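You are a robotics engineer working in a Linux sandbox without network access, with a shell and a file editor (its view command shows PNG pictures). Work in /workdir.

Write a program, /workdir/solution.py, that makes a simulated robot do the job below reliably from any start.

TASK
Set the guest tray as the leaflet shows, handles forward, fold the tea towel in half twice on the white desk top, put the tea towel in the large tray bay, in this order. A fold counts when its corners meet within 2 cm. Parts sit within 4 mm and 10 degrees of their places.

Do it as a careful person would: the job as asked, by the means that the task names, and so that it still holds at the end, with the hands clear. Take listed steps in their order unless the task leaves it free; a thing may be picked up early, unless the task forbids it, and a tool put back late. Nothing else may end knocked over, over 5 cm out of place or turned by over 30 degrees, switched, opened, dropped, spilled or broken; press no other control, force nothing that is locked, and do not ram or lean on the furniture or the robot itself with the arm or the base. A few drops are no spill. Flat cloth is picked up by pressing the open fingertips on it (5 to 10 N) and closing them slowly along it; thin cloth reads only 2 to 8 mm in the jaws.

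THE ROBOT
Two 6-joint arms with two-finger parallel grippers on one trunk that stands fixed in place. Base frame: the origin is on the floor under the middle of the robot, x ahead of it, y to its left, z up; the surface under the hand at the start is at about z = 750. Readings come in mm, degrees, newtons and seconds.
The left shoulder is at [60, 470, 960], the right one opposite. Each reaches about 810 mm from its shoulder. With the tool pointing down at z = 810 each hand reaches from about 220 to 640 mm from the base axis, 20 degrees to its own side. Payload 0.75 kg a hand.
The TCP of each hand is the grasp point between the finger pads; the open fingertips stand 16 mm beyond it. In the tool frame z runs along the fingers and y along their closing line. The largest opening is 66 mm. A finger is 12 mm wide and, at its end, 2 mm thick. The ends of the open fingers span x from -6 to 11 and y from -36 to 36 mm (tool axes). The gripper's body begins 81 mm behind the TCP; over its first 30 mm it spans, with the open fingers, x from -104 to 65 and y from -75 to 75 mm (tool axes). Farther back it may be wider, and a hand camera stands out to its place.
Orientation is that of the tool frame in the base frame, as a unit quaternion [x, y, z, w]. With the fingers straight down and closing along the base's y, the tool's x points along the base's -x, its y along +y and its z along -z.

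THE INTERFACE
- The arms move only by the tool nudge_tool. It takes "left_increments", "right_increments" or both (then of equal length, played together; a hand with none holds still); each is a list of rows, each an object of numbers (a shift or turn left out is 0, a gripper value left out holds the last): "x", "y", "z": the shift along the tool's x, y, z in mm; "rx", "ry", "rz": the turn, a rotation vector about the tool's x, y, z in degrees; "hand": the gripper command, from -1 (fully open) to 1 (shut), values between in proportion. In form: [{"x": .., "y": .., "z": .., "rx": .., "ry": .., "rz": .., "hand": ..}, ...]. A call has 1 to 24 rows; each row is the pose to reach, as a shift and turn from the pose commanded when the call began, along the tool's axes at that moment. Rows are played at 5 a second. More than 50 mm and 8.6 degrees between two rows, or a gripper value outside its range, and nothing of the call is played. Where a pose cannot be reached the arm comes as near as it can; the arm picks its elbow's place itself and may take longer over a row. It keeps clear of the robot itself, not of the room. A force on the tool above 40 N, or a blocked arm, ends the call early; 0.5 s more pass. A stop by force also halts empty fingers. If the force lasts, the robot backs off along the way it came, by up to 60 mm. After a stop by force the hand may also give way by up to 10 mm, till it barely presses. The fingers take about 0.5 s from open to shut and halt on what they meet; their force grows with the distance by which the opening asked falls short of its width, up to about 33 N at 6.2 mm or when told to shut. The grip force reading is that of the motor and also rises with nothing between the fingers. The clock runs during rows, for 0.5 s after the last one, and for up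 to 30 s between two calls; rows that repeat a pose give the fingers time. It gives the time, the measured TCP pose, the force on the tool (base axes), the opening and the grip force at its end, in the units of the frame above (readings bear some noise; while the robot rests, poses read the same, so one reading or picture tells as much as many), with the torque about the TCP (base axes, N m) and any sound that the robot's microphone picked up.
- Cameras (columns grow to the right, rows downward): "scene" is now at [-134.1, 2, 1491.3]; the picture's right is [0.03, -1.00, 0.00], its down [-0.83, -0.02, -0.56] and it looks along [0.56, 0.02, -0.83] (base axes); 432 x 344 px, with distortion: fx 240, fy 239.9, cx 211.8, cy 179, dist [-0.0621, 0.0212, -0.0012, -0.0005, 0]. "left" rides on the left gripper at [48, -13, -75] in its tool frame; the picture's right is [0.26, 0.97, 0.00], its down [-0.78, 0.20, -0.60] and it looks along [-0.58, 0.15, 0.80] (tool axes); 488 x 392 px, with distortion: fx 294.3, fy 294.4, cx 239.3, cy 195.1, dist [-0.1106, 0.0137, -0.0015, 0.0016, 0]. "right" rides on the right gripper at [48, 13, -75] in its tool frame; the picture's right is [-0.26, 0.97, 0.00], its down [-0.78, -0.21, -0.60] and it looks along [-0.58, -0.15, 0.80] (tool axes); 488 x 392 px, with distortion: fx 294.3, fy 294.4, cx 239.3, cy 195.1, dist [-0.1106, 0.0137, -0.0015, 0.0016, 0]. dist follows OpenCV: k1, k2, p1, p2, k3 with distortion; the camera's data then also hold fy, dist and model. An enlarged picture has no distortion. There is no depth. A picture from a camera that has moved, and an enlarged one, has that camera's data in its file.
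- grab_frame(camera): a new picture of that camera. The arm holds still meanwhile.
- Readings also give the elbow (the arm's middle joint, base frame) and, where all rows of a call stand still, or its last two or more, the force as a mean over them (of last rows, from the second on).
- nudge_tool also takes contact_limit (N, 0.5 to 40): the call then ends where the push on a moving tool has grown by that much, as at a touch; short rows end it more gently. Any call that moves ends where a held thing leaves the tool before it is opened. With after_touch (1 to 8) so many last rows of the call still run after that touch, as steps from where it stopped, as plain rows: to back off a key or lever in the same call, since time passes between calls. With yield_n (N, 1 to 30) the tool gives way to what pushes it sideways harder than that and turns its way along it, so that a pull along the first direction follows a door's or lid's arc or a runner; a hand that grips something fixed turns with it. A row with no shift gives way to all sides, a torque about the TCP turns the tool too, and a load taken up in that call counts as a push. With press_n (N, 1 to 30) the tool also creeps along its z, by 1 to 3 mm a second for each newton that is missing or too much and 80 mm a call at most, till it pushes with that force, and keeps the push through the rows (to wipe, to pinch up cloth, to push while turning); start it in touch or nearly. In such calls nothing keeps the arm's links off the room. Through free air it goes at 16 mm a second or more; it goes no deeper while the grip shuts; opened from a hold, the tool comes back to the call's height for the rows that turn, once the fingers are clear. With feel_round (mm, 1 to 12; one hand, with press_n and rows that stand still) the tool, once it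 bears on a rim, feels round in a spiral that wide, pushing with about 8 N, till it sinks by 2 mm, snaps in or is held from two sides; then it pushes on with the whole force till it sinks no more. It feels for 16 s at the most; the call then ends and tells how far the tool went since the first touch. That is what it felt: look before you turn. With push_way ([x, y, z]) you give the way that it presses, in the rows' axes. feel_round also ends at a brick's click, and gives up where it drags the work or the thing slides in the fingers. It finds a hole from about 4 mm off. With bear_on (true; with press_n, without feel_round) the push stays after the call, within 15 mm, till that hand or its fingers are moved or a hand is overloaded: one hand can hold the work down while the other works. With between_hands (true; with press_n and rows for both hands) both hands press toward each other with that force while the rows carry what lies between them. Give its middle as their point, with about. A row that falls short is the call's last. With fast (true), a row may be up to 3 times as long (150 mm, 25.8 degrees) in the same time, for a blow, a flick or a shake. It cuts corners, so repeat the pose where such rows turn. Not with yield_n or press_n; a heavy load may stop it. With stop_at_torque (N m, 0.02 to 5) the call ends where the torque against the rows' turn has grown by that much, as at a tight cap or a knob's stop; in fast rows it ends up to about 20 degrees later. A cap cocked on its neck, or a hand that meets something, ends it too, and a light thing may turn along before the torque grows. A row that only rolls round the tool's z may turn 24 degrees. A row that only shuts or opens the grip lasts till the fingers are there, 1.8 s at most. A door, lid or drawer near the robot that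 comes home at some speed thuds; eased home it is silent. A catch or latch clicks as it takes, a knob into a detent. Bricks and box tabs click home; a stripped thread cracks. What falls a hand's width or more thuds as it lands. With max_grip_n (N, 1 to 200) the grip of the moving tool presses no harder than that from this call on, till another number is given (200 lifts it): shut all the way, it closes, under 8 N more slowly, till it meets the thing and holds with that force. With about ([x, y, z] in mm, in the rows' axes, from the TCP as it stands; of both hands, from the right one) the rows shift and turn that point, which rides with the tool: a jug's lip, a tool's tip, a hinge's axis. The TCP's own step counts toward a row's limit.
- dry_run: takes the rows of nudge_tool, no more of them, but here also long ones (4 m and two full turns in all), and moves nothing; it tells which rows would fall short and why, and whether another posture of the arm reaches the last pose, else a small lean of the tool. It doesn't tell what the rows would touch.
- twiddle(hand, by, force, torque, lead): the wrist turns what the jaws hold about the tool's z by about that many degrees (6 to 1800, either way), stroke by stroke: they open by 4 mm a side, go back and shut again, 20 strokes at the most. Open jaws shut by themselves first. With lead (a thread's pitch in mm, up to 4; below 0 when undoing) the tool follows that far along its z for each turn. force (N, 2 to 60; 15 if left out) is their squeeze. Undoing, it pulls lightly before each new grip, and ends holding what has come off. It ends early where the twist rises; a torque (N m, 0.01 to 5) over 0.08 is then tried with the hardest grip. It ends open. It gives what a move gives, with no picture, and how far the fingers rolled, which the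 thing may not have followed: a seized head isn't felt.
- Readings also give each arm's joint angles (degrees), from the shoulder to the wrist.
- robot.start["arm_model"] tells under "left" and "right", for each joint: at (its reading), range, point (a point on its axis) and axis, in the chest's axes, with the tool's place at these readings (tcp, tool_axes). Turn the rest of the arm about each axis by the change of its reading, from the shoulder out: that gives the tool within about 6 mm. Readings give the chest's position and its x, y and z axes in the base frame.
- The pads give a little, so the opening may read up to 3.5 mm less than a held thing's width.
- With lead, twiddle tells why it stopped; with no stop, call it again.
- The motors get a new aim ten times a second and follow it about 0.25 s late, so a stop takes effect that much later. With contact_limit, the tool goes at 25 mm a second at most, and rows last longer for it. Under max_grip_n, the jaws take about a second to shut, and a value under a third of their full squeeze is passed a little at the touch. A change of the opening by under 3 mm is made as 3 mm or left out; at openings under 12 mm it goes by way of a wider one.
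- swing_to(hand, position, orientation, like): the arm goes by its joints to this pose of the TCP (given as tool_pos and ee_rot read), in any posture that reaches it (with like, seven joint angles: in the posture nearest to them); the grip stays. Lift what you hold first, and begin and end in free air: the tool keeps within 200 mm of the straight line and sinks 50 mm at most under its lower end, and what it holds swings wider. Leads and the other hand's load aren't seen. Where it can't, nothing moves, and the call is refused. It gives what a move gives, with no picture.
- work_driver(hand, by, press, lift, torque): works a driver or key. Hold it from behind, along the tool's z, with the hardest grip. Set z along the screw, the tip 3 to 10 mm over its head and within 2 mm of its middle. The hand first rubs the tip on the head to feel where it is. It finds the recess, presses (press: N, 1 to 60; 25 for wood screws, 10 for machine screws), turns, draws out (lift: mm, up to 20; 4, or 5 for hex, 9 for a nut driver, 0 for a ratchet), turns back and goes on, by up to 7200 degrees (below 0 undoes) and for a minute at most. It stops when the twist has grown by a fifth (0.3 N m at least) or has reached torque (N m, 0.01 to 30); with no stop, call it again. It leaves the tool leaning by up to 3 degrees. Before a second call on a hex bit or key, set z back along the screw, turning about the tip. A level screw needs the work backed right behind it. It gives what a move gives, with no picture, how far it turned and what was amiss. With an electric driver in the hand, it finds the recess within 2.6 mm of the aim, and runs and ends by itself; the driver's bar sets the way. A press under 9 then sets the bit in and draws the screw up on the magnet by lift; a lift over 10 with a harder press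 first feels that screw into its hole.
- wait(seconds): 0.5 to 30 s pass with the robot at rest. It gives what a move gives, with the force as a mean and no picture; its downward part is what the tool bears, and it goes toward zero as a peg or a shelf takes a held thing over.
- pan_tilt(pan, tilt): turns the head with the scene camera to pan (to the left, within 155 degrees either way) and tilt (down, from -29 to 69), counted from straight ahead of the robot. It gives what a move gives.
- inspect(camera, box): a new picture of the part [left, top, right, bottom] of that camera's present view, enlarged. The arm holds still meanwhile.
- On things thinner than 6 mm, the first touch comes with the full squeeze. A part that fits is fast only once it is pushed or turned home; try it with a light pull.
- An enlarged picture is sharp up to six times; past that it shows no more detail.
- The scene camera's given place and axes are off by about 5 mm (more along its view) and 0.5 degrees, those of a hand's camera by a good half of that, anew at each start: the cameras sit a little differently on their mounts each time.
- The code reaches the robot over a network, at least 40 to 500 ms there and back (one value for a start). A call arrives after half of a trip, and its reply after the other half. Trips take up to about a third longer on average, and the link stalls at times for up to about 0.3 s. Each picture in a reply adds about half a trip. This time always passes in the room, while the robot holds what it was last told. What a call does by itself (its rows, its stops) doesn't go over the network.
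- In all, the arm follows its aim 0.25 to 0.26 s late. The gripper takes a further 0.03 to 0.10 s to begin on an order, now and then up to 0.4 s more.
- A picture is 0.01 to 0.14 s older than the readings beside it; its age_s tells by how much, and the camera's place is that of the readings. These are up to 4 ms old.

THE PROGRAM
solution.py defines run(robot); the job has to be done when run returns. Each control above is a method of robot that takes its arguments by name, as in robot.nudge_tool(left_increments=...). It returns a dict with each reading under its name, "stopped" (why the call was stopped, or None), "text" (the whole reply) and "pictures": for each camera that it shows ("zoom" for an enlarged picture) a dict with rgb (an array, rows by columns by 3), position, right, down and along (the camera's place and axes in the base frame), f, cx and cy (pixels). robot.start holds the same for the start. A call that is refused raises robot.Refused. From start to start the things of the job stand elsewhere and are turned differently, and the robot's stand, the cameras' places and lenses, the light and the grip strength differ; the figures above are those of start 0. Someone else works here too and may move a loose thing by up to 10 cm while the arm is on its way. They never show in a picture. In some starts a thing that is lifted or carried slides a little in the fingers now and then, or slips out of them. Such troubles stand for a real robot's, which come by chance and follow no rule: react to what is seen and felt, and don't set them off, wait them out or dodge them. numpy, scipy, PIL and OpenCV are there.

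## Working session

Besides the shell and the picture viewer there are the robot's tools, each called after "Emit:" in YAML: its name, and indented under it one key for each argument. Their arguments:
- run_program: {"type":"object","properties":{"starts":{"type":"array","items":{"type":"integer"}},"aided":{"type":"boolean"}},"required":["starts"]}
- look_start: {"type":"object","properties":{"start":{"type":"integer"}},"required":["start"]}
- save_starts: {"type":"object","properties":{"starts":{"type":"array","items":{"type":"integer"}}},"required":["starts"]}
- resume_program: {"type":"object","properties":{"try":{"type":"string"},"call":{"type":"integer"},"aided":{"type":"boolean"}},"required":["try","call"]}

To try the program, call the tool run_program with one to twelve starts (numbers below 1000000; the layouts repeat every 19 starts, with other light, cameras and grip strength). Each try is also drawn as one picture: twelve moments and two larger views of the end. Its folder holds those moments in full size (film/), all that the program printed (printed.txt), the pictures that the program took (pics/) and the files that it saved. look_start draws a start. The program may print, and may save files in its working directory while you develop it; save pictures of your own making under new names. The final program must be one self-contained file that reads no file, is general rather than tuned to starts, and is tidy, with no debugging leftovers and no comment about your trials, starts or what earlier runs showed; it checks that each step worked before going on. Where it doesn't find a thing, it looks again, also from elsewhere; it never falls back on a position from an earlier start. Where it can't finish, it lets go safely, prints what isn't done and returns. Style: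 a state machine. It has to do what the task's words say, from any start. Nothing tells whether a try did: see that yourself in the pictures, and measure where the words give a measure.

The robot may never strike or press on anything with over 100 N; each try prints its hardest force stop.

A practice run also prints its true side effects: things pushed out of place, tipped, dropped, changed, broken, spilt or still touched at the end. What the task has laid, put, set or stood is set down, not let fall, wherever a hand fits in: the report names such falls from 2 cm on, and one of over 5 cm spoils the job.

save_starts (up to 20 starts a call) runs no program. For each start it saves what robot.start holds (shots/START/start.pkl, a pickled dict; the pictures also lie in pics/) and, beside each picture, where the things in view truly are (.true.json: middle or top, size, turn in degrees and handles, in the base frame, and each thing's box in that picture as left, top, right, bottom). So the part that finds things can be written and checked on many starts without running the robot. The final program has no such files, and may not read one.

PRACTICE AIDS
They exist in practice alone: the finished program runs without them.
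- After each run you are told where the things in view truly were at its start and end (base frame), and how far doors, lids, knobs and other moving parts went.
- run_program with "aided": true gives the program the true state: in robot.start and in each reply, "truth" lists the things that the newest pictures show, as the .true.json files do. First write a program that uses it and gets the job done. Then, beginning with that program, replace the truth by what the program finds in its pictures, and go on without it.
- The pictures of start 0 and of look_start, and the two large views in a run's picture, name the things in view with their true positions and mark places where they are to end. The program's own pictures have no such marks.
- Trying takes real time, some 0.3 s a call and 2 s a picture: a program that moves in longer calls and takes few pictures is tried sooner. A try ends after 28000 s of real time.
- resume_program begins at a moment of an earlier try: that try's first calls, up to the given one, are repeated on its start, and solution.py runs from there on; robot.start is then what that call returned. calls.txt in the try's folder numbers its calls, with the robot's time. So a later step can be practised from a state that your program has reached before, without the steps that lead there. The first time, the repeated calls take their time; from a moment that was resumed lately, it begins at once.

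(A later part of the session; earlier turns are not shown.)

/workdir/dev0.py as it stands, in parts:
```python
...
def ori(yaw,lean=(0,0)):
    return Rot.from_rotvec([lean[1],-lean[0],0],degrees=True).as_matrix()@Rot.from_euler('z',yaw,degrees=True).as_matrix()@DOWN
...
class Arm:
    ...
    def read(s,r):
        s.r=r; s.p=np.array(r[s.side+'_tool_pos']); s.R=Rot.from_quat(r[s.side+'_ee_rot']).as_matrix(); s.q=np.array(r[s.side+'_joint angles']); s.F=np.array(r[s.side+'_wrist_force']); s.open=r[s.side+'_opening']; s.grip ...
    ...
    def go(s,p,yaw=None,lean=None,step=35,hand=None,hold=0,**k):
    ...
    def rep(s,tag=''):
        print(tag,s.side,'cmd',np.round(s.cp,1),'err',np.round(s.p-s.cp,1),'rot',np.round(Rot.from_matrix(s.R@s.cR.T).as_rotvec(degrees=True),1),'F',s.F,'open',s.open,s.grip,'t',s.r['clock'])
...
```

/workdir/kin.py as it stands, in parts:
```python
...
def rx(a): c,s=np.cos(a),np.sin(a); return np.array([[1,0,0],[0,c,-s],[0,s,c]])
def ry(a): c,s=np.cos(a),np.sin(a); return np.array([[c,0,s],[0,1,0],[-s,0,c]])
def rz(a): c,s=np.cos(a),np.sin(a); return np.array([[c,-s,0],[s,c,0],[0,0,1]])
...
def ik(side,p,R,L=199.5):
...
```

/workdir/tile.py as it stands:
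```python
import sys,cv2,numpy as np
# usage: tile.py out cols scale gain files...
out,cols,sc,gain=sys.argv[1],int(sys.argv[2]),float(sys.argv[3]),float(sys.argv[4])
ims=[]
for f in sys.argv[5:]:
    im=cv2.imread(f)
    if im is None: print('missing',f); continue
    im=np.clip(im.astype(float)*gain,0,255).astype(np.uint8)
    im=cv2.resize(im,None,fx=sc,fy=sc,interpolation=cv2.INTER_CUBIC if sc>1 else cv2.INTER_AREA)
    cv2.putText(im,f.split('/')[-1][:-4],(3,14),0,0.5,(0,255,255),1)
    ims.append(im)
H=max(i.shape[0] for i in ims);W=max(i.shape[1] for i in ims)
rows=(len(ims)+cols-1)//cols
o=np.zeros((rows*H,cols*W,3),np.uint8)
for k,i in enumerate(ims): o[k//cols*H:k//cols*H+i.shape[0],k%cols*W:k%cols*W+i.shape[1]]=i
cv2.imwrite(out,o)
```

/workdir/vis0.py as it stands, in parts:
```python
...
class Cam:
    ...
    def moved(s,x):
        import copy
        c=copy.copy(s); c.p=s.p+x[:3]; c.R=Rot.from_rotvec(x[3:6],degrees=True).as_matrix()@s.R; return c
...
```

View /workdir/v/a.png

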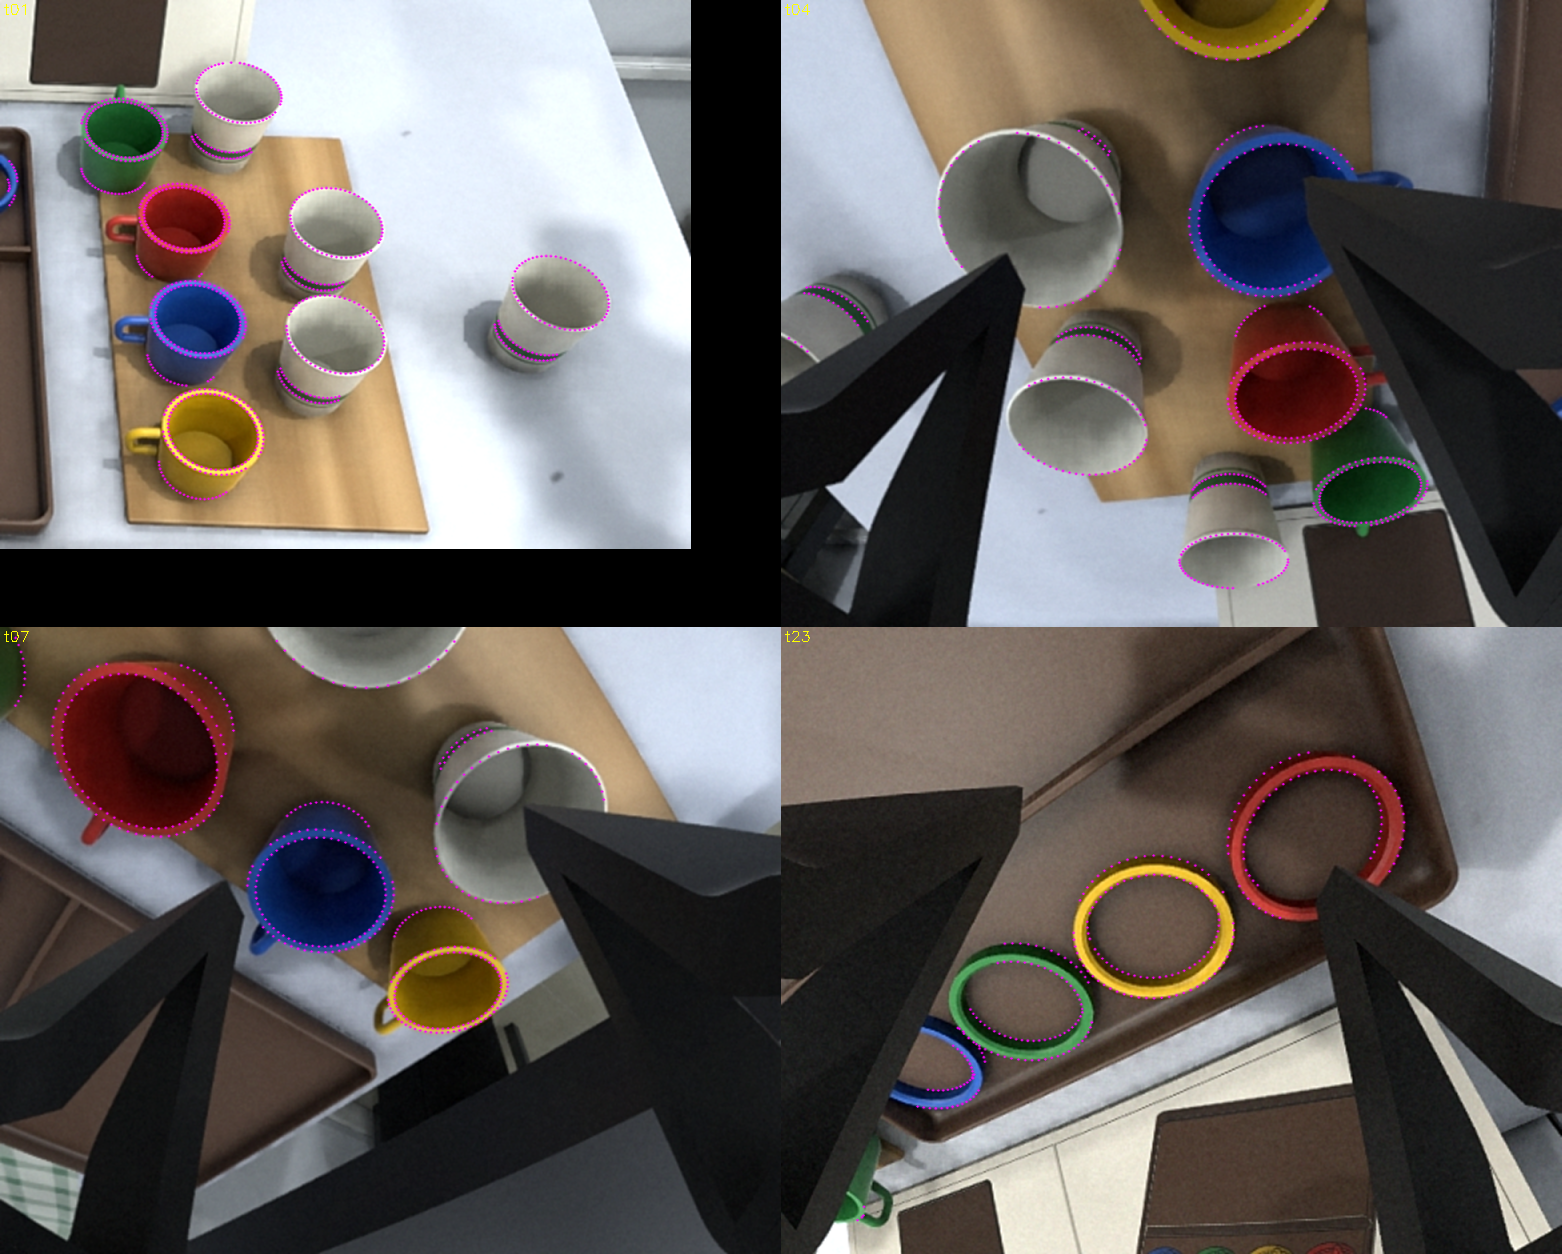

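```bash
cd /workdir; cat > an4.py <<'E'
import pickle
from vis1 import *
from kin import rx,ry,rz,ik
np.set_printoptions(linewidth=200,suppress=True,precision=2)
T,V,G=pickle.load(open('v/V3.pkl','rb'))
I=[0,1,3,4,5,6]
def chain(side,q):
    sg=1 if side=='right' else -1
    q=np.radians(q); ax=[];pt=[]
    p=np.array([60,-470*sg,960.]); R=rz(sg*q[0]); ax+=[R[:,2]*sg,R[:,1]]; pt+=[p,p]
    R=R@ry(q[1]); p=p+R@[60,0,300]; ax.append(R[:,1]); pt.append(p)
    R=R@ry(q[2]-np.pi/2); p=p+R@[300,0,0]; ax.append(R[:,0]*sg); pt.append(p)
    R=R@rx(sg*q[3]); ax.append(R[:,1]); pt.append(p); R=R@ry(q[4]); ax.append(R[:,0]*sg); pt.append(p); R=R@rx(sg*q[5])
    return p+R@[199.5,0,0],R@np.array([[0,0,1],[0,1,0],[-1,0,0.]]),np.array(ax),np.array(pt)
def grav(side,q):
    p,R,ax,pt=chain(side,q)
    ms=[(1,.8,(pt[1]+pt[2])/2+.2*(pt[2]-pt[1])),(2,.7,(pt[2]+pt[3])/2),(4,.9,pt[4]+100*R[:,2])]
    return np.array([sum(np.cross(c-pt[j],[0,0,-9.81*m/1000])@ax[j] for k,m,c in ms if k>=j or (k==4 and j<=5)) for j in range(6)])
for side in('right','left'):
    D=[v for v in V if v['name']==side]
    def model(x,v):
        q=np.array(v['read'][side+'_joint angles'])[I]; p0,R0,_,_=chain(side,q); g=grav(side,q)
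        p,R,_,_=chain(side,q+x[:6]+np.r_[0,x[12:16],0]*g)
        c=v['cam']; cp=R0.T@(c.p-p0); cR=R0.T@c.R
        B=Rot.from_rotvec(x[19:22],degrees=True).as_matrix(); S=np.array([60,470*(1 if side=='left' else -1),960])
        p=S+B@(p-S)+x[16:19]; R=B@R
        cp2=p+R@(cp+x[6:9]); cR2=R@Rot.from_rotvec(x[9:12],degrees=True).as_matrix()@cR
        m=c.moved(v['x']); L=170
        return np.r_[(cp2+L*cR2[:,2])-(m.p+L*m.R[:,2]),Rot.from_matrix(cR2@m.R.T).as_rotvec(degrees=True)]
    for name,sig in (('offs+mount',[3]*6+[2]*3+[.3]*3+[1e-3]*4+[1e-3]*6),('+flex',[3]*6+[2]*3+[.3]*3+[1]*4+[1e-3]*6),('+base',[3]*6+[2]*3+[.3]*3+[1]*4+[10]*3+[2]*3)):
        f=lambda x:np.r_[np.concatenate([model(x,v)/([.4]*3+[.1]*3) for v in D]),x/sig]
        x=least_squares(f,np.zeros(22)).x; r=np.array([model(x,v) for v in D])
        print(side,name,'rms',r.std(0),'\n  q',x[:6],'mount',x[6:12],'flex',x[12:16],'base',x[16:])
    print(r)
E
python3 an4.py
```

```text
right offs+mount rms [0.8  1.13 0.83 0.18 0.09 0.11] 
  q [-0.92  1.2  -2.28  1.03  4.05 -2.05] mount [ 0.02  1.94  0.25  0.06 -0.02  0.05] flex [-0. -0. -0. -0.] base [ 0.  0.  0.  0.  0. -0.]
right +flex rms [0.57 0.82 0.48 0.16 0.13 0.07] 
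  q [-0.92  1.96 -0.87  1.03  4.01 -2.04] mount [ 0.67  1.64 -1.53  0.01 -0.1   0.03] flex [-0.06 -0.48 -0.43  0.32] base [ 0.  0.  0.  0.  0. -0.]
right +base rms [0.18 0.29 0.19 0.08 0.07 0.06] 
  q [-0.32 -0.49  0.31  1.04  3.48 -1.54] mount [ 1.33  1.95 -0.85  0.1  -0.2  -0.04] flex [ 0.01 -0.24 -0.09 -0.02] base [ 9.02  1.3  -0.39 -0.22  0.55 -0.14]
[[ 0.55  0.21 -0.32  0.09 -0.12  0.11]
 [ 0.05  0.34 -0.32 -0.03 -0.05  0.03]
 [-0.05 -0.03  0.14 -0.01  0.05 -0.  ]
 [-0.29  0.03 -0.03 -0.11 -0.06 -0.03]
 [ 0.01 -0.03  0.1  -0.03  0.01 -0.05]
 [-0.14  0.33  0.03 -0.21  0.04 -0.07]
 [ 0.13  0.17 -0.23  0.1   0.18  0.07]
 [-0.04 -0.06  0.13  0.07 -0.    0.02]
 [ 0.08  0.09  0.06  0.03  0.03  0.04]
 [ 0.14  0.18  0.23  0.03 -0.07  0.01]
 [-0.11  0.48 -0.28 -0.1  -0.04  0.03]
 [-0.24 -0.21 -0.17 -0.   -0.02  0.1 ]
 [-0.09  0.01  0.27 -0.    0.02 -0.01]
 [-0.19 -0.5  -0.12 -0.08 -0.05 -0.04]
 [ 0.02 -0.4   0.12  0.06  0.03 -0.01]
 [ 0.15 -0.5   0.15  0.09  0.01 -0.07]
 [-0.08 -0.37  0.25  0.01  0.08 -0.09]
 [ 0.11  0.26 -0.01 -0.01 -0.06  0.05]]
left offs+mount rms [0.29 0.35 0.24 0.07 0.09 0.08] 
  q [ 0.58  0.87 -1.45 -2.7   1.87 -0.68] mount [-4.02 -1.03  0.98  0.06 -0.12  0.04] flex [ 0.  0.  0. -0.] base [ 0.  0. -0. -0.  0. -0.]
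left +flex rms [0.29 0.33 0.2  0.06 0.08 0.08] 
  q [ 0.57  0.39 -2.58 -2.7   1.83 -0.69] mount [-4.1  -1.1   0.92  0.05 -0.11  0.04] flex [ 0.05  0.33  0.6  -0.26] base [ 0.  0.  0. -0.  0. -0.]
left +base rms [0.15 0.16 0.16 0.05 0.06 0.08] 
  q [ 0.56  0.01 -2.09 -2.81  2.29 -0.45] mount [-3.83 -1.31  0.45 -0.03 -0.15  0.05] flex [0.01 0.02 0.09 0.01] base [ 1.13  2.43 -2.09  0.5   0.79 -0.25]
[[-0.26 -0.06 -0.23 -0.06 -0.11  0.02]
 [ 0.11 -0.07  0.06  0.1   0.07  0.1 ]
 [ 0.03  0.1  -0.19 -0.02 -0.05  0.02]
 [-0.27  0.2   0.01  0.01  0.03 -0.08]
 [ 0.13 -0.29  0.36  0.04  0.07 -0.07]
 [ 0.    0.29  0.08 -0.04  0.07 -0.1 ]
 [ 0.04  0.06  0.03  0.02 -0.06  0.02]
 [-0.08 -0.07 -0.12 -0.04  0.01  0.04]
 [ 0.15 -0.01  0.09 -0.05 -0.02 -0.11]
 [ 0.15 -0.15 -0.08  0.09  0.03  0.14]]
```

```bash
cd /workdir; cat > e3.py <<'E'
def sync(A,p):
    R=ori(0); r=A.robot.swing_to(hand=A.side,position=list(map(float,p)),orientation=[0,1,0,0]); A.read(r); A.cp=np.array(p,float); A.cR=R; A.par=np.zeros(3); A.rep('swing')
def main(robot):
    L,R=Arm(robot,'left'),Arm(robot,'right')
    sync(R,[330,-450,1000]); sync(L,[330,450,1000])
    rng=np.random.default_rng(int(robot.start['left_tool_pos'][0]))
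    first=abs(robot.start['left_tool_pos'][0]-334.2)<.2
    for A,sg in((R,-1),(L,1)):
        for i in range(7):
            a=np.radians(rng.uniform(0,50)); d=[230,330,430,520,600,640,400][i]; lean=max(0,(d-530)/4)+rng.uniform(0,8)
            if d>590: a=np.radians(rng.uniform(42,50))
            u=np.array([np.cos(a),-sg*np.sin(a)]); p=np.array([*(np.array([60,470*sg])+d*u),870 if d>300 else 900])
            A.go(p,rng.uniform(-60,60)-sg*np.degrees(a),lean*u)
            for k in range(4):
                v=rng.normal(size=3); v*=22/np.linalg.norm(v)
                A.go(p+v,A.par[0]+rng.choice([-4,4]),lean*u+rng.normal(size=2)*2,step=7,hold=1)
        A.go([330,450*sg,1000],0,(0,0))
    if first:
        for A,p in ((L,[400,120,950]),(R,[400,-120,950])):
            A.go([600,330*np.sign(p[1]),930],0,(30,0)) if A is R else A.go([420,420,900])
            A.go([450,-450,880],0,(10,0)) if A is R else None
            for h in(-1,-.75,-.5,0,.5):
                A.go(A.cp,hand=h,hold=3); robot.grab_frame(camera=A.side); robot.inspect(camera=A.side,box=[110,60,380,240])
            A.go([330,450*np.sign(p[1]),1000],0,(0,0),hand=-1)
        for yaw,lean in((0,(0,0)),(90,(0,0)),(160,(0,0)),(-90,(0,0)),(90,(0,50)),(0,(0,50))):
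            R.go([400,-100,1000],yaw,lean); robot.inspect(camera='scene',box=[170,20,320,150])
E
cat dev0.py e3.py > solution.py
```

```text
(no output)
```

Emit:
run_program:
  starts: [0,6,13]
  aided: true

```text
start 0: the program ran to its end; ended at 234 s after 123 calls; force stops 0; side effects: none; picture: runs/006_start0/film.png
truly, at the start (base frame, mm): guest tray middle [401.0, 32.0, 760.0], turned -90.0 degrees; red cup holder middle [458.0, -195.0, 776.0], turned -180.0 degrees; small white cup middle [353.0, -282.0, 786.0], turned -87.0 degrees; yellow cup holder middle [294.0, -195.0, 776.0], turned -180.0 degrees; small white cup middle [441.0, -297.0, 786.0], turned -117.0 degrees; green cup holder middle [547.0, -173.0, 776.0], turned 88.0 degrees; small white cup middle [395.0, -429.0, 780.0], turned -55.0 degrees; blue cup holder middle [376.0, -195.0, 776.0], turned -180.0 degrees; small white cup middle [555.0, -249.0, 786.0], turned -85.0 degrees; tea towel middle [478.0, 403.0, 751.0], its own corners [[232.0, 465.0, 752.0], [337.0, 190.0, 751.0], [725.0, 341.0, 754.0], [615.0, 617.0, 752.0]], 99% lying open; white desk top top [507.0, 35.0, 750.0], turned -90.0 degrees; large tray bay top [346.0, 31.0, 755.0], turned -90.0 degrees; cup board middle [414.0, -250.0, 753.0], turned -90.0 degrees; tray leaflet middle [699.0, -60.0, 883.0], turned -90.0 degrees
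truly, at the end (base frame, mm): guest tray middle [401.0, 32.0, 760.0], turned -90.0 degrees; red cup holder middle [458.0, -195.0, 776.0], turned -180.0 degrees; small white cup middle [304.0, -297.0, 786.0], turned -87.0 degrees; yellow cup holder middle [294.0, -195.0, 776.0], turned -180.0 degrees; small white cup middle [441.0, -297.0, 786.0], turned -117.0 degrees; green cup holder middle [547.0, -173.0, 776.0], turned 88.0 degrees; small white cup middle [395.0, -429.0, 780.0], turned -55.0 degrees; blue cup holder middle [376.0, -195.0, 776.0], turned -180.0 degrees; small white cup middle [555.0, -249.0, 786.0], turned -85.0 degrees; tea towel middle [478.0, 403.0, 751.0], its own corners [[232.0, 465.0, 752.0], [337.0, 190.0, 751.0], [725.0, 341.0, 754.0], [615.0, 617.0, 752.0]], 99% lying open; white desk top top [507.0, 35.0, 750.0], turned -90.0 degrees; large tray bay top [346.0, 31.0, 755.0], turned -90.0 degrees; cup board middle [414.0, -250.0, 753.0], turned -90.0 degrees; tray leaflet middle [699.0, -60.0, 883.0], turned -90.0 degrees
swing right cmd [ 330. -450. 1000.] err [ 0.6  1.1 -4.4] rot [-0.1  1.1  0. ] F [2.7 1.3 0.9] open 66.0 0.1 t 1.7
swing left cmd [ 330.  450. 1000.] err [ 0.1 -1.2 -4.8] rot [0.1 1.1 0.1] F [3.3 0.4 1.2] open 66.0 0.1 t 3.7
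real 195.79076862335205

start 6: the program ran to its end; ended at 133 s after 74 calls; force stops 0; side effects: none; picture: runs/006_start6/film.png
truly, at the start (base frame, mm): guest tray middle [364.0, -30.0, 760.0], turned -90.0 degrees; red cup holder middle [281.0, -451.0, 770.0], turned 72.0 degrees; small white cup middle [244.0, -350.0, 786.0], turned -90.0 degrees; yellow cup holder middle [244.0, -245.0, 776.0], turned 180.0 degrees; small white cup middle [384.0, -339.0, 786.0], turned 169.0 degrees; green cup holder middle [439.0, -239.0, 776.0], turned 54.0 degrees; small white cup middle [450.0, -468.0, 780.0], turned 2.0 degrees; blue cup holder middle [326.0, -245.0, 776.0], turned 180.0 degrees; small white cup middle [666.0, -360.0, 780.0], turned -66.0 degrees; tea towel middle [487.0, 371.0, 751.0], its own corners [[303.0, 545.0, 752.0], [260.0, 253.0, 751.0], [673.0, 196.0, 754.0], [712.0, 491.0, 752.0]], 99% lying open; white desk top top [457.0, -16.0, 750.0], turned -90.0 degrees; large tray bay top [309.0, -30.0, 755.0], turned -90.0 degrees; cup board middle [364.0, -300.0, 753.0], turned -90.0 degrees; tray leaflet middle [648.0, -92.0, 883.0], turned -88.0 degrees
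truly, at the end (base frame, mm): guest tray middle [364.0, -30.0, 760.0], turned -90.0 degrees; red cup holder middle [281.0, -451.0, 770.0], turned 72.0 degrees; small white cup middle [244.0, -350.0, 786.0], turned -90.0 degrees; yellow cup holder middle [244.0, -245.0, 776.0], turned 180.0 degrees; small white cup middle [384.0, -339.0, 786.0], turned 169.0 degrees; green cup holder middle [439.0, -239.0, 776.0], turned 54.0 degrees; small white cup middle [450.0, -468.0, 780.0], turned 2.0 degrees; blue cup holder middle [326.0, -245.0, 776.0], turned 180.0 degrees; small white cup middle [666.0, -360.0, 780.0], turned -66.0 degrees; tea towel middle [487.0, 371.0, 751.0], its own corners [[303.0, 545.0, 752.0], [260.0, 253.0, 751.0], [673.0, 196.0, 754.0], [712.0, 491.0, 752.0]], 99% lying open; white desk top top [457.0, -16.0, 750.0], turned -90.0 degrees; large tray bay top [309.0, -30.0, 755.0], turned -90.0 degrees; cup board middle [364.0, -300.0, 753.0], turned -90.0 degrees
swing right cmd [ 330. -450. 1000.] err [ 0.   0.5 -4.8] rot [-0.1  1.1  0. ] F [2.5 0.9 1. ] open 66.0 0.1 t 1.7
swing left cmd [ 330.  450. 1000.] err [-0.4 -1.2 -4.7] rot [ 0.2  0.9 -0.2] F [ 2.6 -1.   1.3] open 66.0 0.1 t 3.5
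real 109.45447325706482

start 13: the program ran to its end; ended at 133 s after 74 calls; force stops 0; side effects: none; picture: runs/006_start13/film.png
truly, at the start (base frame, mm): guest tray middle [413.0, 27.0, 760.0], turned -92.0 degrees; red cup holder middle [458.0, -195.0, 776.0], turned 180.0 degrees; small white cup middle [294.0, -300.0, 786.0], turned -90.0 degrees; yellow cup holder middle [294.0, -195.0, 776.0], turned 180.0 degrees; small white cup middle [324.0, -408.0, 780.0], turned -148.0 degrees; green cup holder middle [540.0, -195.0, 776.0], turned 180.0 degrees; small white cup middle [458.0, -300.0, 786.0], turned -90.0 degrees; blue cup holder middle [376.0, -195.0, 776.0], turned 180.0 degrees; small white cup middle [636.0, -386.0, 780.0], turned -70.0 degrees; tea towel middle [498.0, 432.0, 751.0], its own corners [[302.0, 592.0, 752.0], [281.0, 298.0, 751.0], [697.0, 271.0, 754.0], [713.0, 568.0, 752.0]], 99% lying open; white desk top top [507.0, 34.0, 750.0], turned -90.0 degrees; large tray bay top [359.0, 29.0, 755.0], turned -92.0 degrees; cup board middle [414.0, -250.0, 753.0], turned -90.0 degrees
truly, at the end (base frame, mm): guest tray middle [413.0, 27.0, 760.0], turned -92.0 degrees; red cup holder middle [458.0, -195.0, 776.0], turned 180.0 degrees; small white cup middle [294.0, -300.0, 786.0], turned -90.0 degrees; yellow cup holder middle [294.0, -195.0, 776.0], turned 180.0 degrees; small white cup middle [324.0, -408.0, 780.0], turned -148.0 degrees; green cup holder middle [540.0, -195.0, 776.0], turned 180.0 degrees; small white cup middle [458.0, -300.0, 786.0], turned -90.0 degrees; blue cup holder middle [376.0, -195.0, 776.0], turned 180.0 degrees; small white cup middle [636.0, -386.0, 780.0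], turned -70.0 degrees; tea towel middle [498.0, 432.0, 751.0], its own corners [[302.0, 592.0, 752.0], [281.0, 298.0, 751.0], [697.0, 271.0, 754.0], [713.0, 568.0, 752.0]], 99% lying open; white desk top top [507.0, 34.0, 750.0], turned -90.0 degrees; large tray bay top [359.0, 29.0, 755.0], turned -92.0 degrees; cup board middle [414.0, -250.0, 753.0], turned -90.0 degrees
swing right cmd [ 330. -450. 1000.] err [ 0.1  0.7 -4.5] rot [-0.5  1.1  0. ] F [3.2 0.3 0.4] open 66.0 0.1 t 1.6
swing left cmd [ 330.  450. 1000.] err [ 0.  -1.2 -5.1] rot [ 0.3  1.1 -0.3] F [ 2.3 -1.3  0.3] open 66.0 0.1 t 3.5
real 113.8757975101471
```

```bash
cd /workdir; ls runs; D=$(ls -d runs/*_start0 | tail -1); python3 tile.py v/a.png 3 1.3 2.2 $(ls $D/pics/*.png | tail -n 6)
```

```text
002_start0
003_start0
004_start13
005_start13
006_start0
006_start13
006_start6
```

View /workdir/v/a.png

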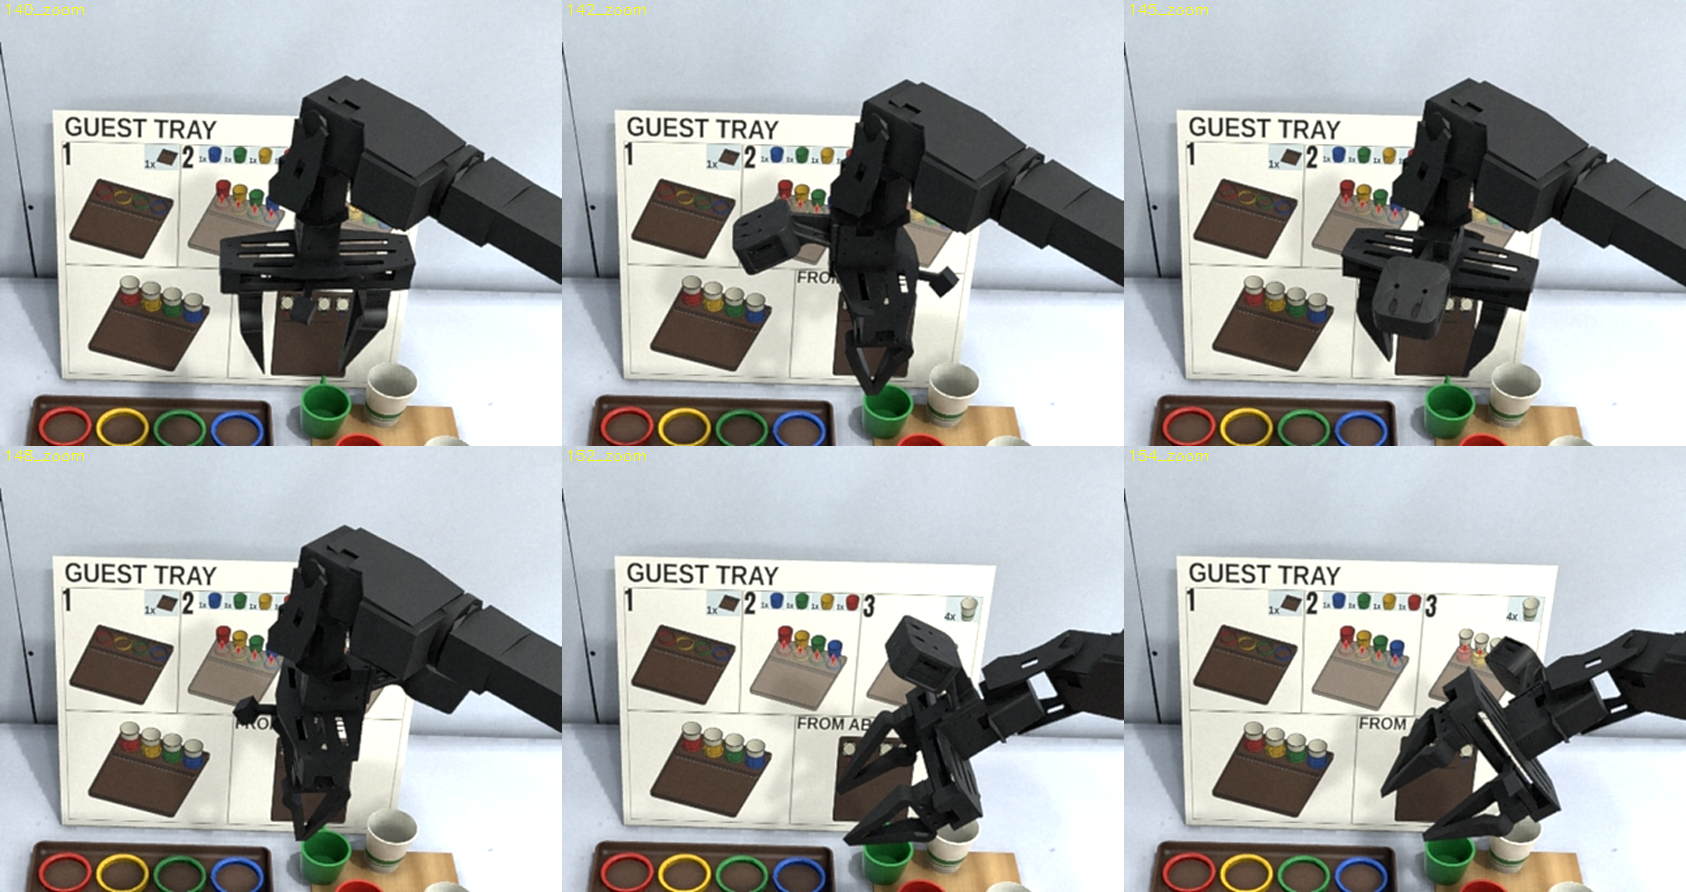

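```bash
cd /workdir; cat > an5.py <<'E'
import pickle,sys
from kin import *
import matplotlib
E
python3 -c "import matplotlib" ; cat > an5.py <<'E'
import pickle,sys
from kin import *
np.set_printoptions(linewidth=200,suppress=True,precision=2)
I=[0,1,3,4,5,6]
exec(open('an4.py').read().split("I=[0,1,3,4,5,6]")[1].split("for side in")[0])
D=[]
for st in (0,6,13):
    LOG=pickle.load(open(f'runs/006_start{st}/log.pkl','rb')); c={}
    for n,k,r in LOG:
        if n=='swing_to': c[k['hand']]=[np.array(k['position']),np.diag([-1.,1,-1])]
        if n!='nudge_tool': continue
        for s in c:
            if s+'_increments' not in k: continue
            qs=[ik(s,*c[s])]
            for row in k[s+'_increments']:
                p=c[s][0]+c[s][1]@[row['x'],row['y'],row['z']]; R=c[s][1]@Rot.from_rotvec([row['rx'],row['ry'],row['rz']],degrees=True).as_matrix()
                qs.append(ik(s,p,R))
            c[s]=[p,R]
            q=np.array(r[s+'_joint angles'])
            if any(x is None for x in qs): continue
            if len(qs)<10 and np.linalg.norm(qs[-1]-qs[-2])<1e-6: D.append((st,s,q[I],(q-qs[-1])[I],(qs[-1]-qs[0])[I]))
for j in range(6):
  print('joint',j)
  for st in (0,6,13):
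    for s in('left','right'):
        d=[x for x in D if x[0]==st and x[1]==s and abs(x[4][j])>[.9,2.4,2,1.2,1.2,1.5][j]]
        g=np.array([grav(s,x[2])[j] for x in d]); e=np.array([x[3][j] for x in d]); sg=np.sign([x[4][j] for x in d])
        A=np.stack([g*0+1,g,-sg,-sg*abs(g)],1) if j in(1,2,4) else np.stack([g*0+1,g,-sg],1) if j==3 else np.stack([g*0+1,-sg],1)
        x=np.linalg.lstsq(A,e,rcond=None)[0]; print('  ',st,s,len(d),x,'rms',round((A@x-e).std(),2),'g',round(g.min(),2),round(g.max(),2))
for j in (1,2,4):
  for sgn in(1,-1):
    d=sorted([(round(grav(x[1],x[2])[j],2),round(x[3][j],2)) for x in D if x[0]==6 and x[4][j]*sgn>[.9,2.4,2,1.2,1.2,1.5][j]]); print(j,sgn,' '.join(f'{a}:{b}' for a,b in d))
E
python3 an5.py; D=runs/006_start0;  python3 tile.py v/a.png 4 1 2.2 $(ls $D/pics/*.png | tail -n +4 | head -20 | sed -n '1,2p;5,8p;11,12p;15,18p')
```

```text
joint 0
   0 left 14 [0.08 0.35] rms 0.11 g 0.0 0.0
   0 right 17 [-0.02  0.27] rms 0.1 g 0.0 0.0
   6 left 19 [0.04 0.3 ] rms 0.06 g 0.0 0.0
   6 right 20 [-0.01  0.23] rms 0.11 g 0.0 0.0
   13 left 23 [-0.01  0.31] rms 0.1 g 0.0 0.0
   13 right 25 [0.01 0.25] rms 0.11 g 0.0 0.0
joint 1
   0 left 14 [0.29 0.13 0.15 0.07] rms 0.11 g 1.75 9.18
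   0 right 17 [0.1  0.14 0.29 0.06] rms 0.1 g 2.13 9.67
   6 left 12 [0.15 0.13 0.06 0.09] rms 0.07 g 4.12 9.22
   6 right 17 [0.05 0.16 0.02 0.09] rms 0.07 g 2.08 9.66
   13 left 16 [0.13 0.14 0.16 0.08] rms 0.11 g 1.93 9.33
   13 right 16 [-0.09  0.18  0.13  0.09] rms 0.08 g 2.07 9.65
joint 2
   0 left 21 [-0.53  0.27  0.07  0.12] rms 0.22 g 2.89 3.93
   0 right 24 [0.32 0.04 0.29 0.03] rms 0.25 g 2.79 3.96
   6 left 23 [-0.78  0.37 -0.11  0.16] rms 0.15 g 2.71 3.96
   6 right 19 [ 0.46 -0.02  0.09  0.1 ] rms 0.11 g 2.74 4.0
   13 left 20 [-0.59  0.29 -0.01  0.13] rms 0.19 g 2.91 3.88
   13 right 18 [ 0.68 -0.11 -0.67  0.32] rms 0.18 g 3.03 3.96
joint 3
   0 left 25 [-0.03  0.6   0.08] rms 0.15 g -0.07 0.09
   0 right 18 [-0.02 -2.54  0.16] rms 0.19 g -0.06 0.04
   6 left 21 [-0.1   0.98  0.16] rms 0.12 g -0.06 0.04
   6 right 23 [-0.01  0.82  0.06] rms 0.19 g -0.05 0.06
   13 left 20 [-0.   -0.74  0.11] rms 0.15 g -0.05 0.09
   13 right 20 [-0.02  1.96  0.11] rms 0.18 g -0.04 0.06
joint 4
   0 left 25 [ 0.09  0.63  0.05 -0.19] rms 0.18 g -0.02 0.43
   0 right 22 [ 0.08  0.54 -0.02  0.71] rms 0.2 g -0.06 0.44
   6 left 23 [0.06 0.11 0.16 0.19] rms 0.15 g -0.06 0.41
   6 right 22 [ 0.1   0.75  0.08 -0.03] rms 0.12 g 0.01 0.43
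   13 left 20 [0.05 0.29 0.11 0.24] rms 0.2 g -0.06 0.45
   13 right 22 [0.21 0.1  0.07 0.32] rms 0.2 g -0.08 0.45
joint 5
   0 left 27 [0.04 0.35] rms 0.25 g -0.0 0.0
   0 right 24 [-0.06  0.36] rms 0.22 g -0.0 0.0
   6 left 23 [0.05 0.28] rms 0.16 g -0.0 0.0
   6 right 25 [-0.09  0.32] rms 0.24 g -0.0 0.0
   13 left 24 [0.01 0.36] rms 0.23 g -0.0 0.0
   13 right 25 [-0.05  0.36] rms 0.19 g -0.0 0.0
1 1 2.27:0.15 4.58:0.22 4.8:0.5 6.31:0.36 6.34:0.38 6.48:0.5 6.57:0.45 6.71:0.52 6.8:0.43 8.38:0.33 8.44:0.69 8.81:0.59 9.1:0.58 9.22:0.42 9.46:0.74 9.52:0.69 9.66:0.65
1 -1 2.08:0.58 4.12:1.08 4.35:1.14 5.75:1.33 6.28:1.63 6.28:1.7 6.31:1.63 7.85:1.96 8.0:2.05 8.77:2.21 9.03:2.22 9.22:2.21
2 1 2.71:-0.13 2.74:0.09 2.88:0.07 2.93:0.08 2.97:-0.21 3.09:0.11 3.1:0.01 3.11:-0.09 3.12:-0.15 3.14:0.01 3.29:-0.13 3.33:-0.06 3.39:0.08 3.57:-0.13 3.74:0.0 3.78:0.35 3.81:-0.09 3.81:-0.01 3.86:0.21
2 -1 2.97:0.75 2.98:0.6 3.02:0.73 3.07:0.99 3.12:0.88 3.15:0.85 3.17:0.53 3.17:0.76 3.19:0.85 3.23:0.69 3.24:0.81 3.26:0.7 3.52:1.27 3.53:1.02 3.54:0.69 3.75:0.97 3.75:1.04 3.83:1.02 3.88:1.35 3.9:0.93 3.96:1.17 3.99:0.65 4.0:0.78
4 1 -0.06:-0.26 -0.01:-0.3 0.01:-0.03 0.01:0.1 0.02:-0.27 0.03:0.01 0.04:-0.1 0.06:0.2 0.07:0.21 0.08:-0.14 0.08:0.03 0.08:0.15 0.09:-0.15 0.09:0.12 0.09:0.23 0.23:0.11 0.25:-0.04 0.27:0.08 0.3:0.04 0.37:-0.35 0.4:-0.17 0.4:0.36 0.41:0.37
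4 -1 0.01:0.1 0.02:0.08 0.03:0.09 0.03:0.22 0.03:0.37 0.06:0.15 0.06:0.37 0.07:0.14 0.07:0.37 0.09:0.23 0.1:0.39 0.12:0.13 0.13:0.09 0.13:0.12 0.13:0.39 0.15:0.35 0.15:0.52 0.3:0.38 0.34:0.59 0.41:0.16 0.41:0.22 0.43:0.49Traceback (most recent call last):
  File "<string>", line 1, in <module>
    import matplotlib
ModuleNotFoundError: No module named 'matplotlib'
```

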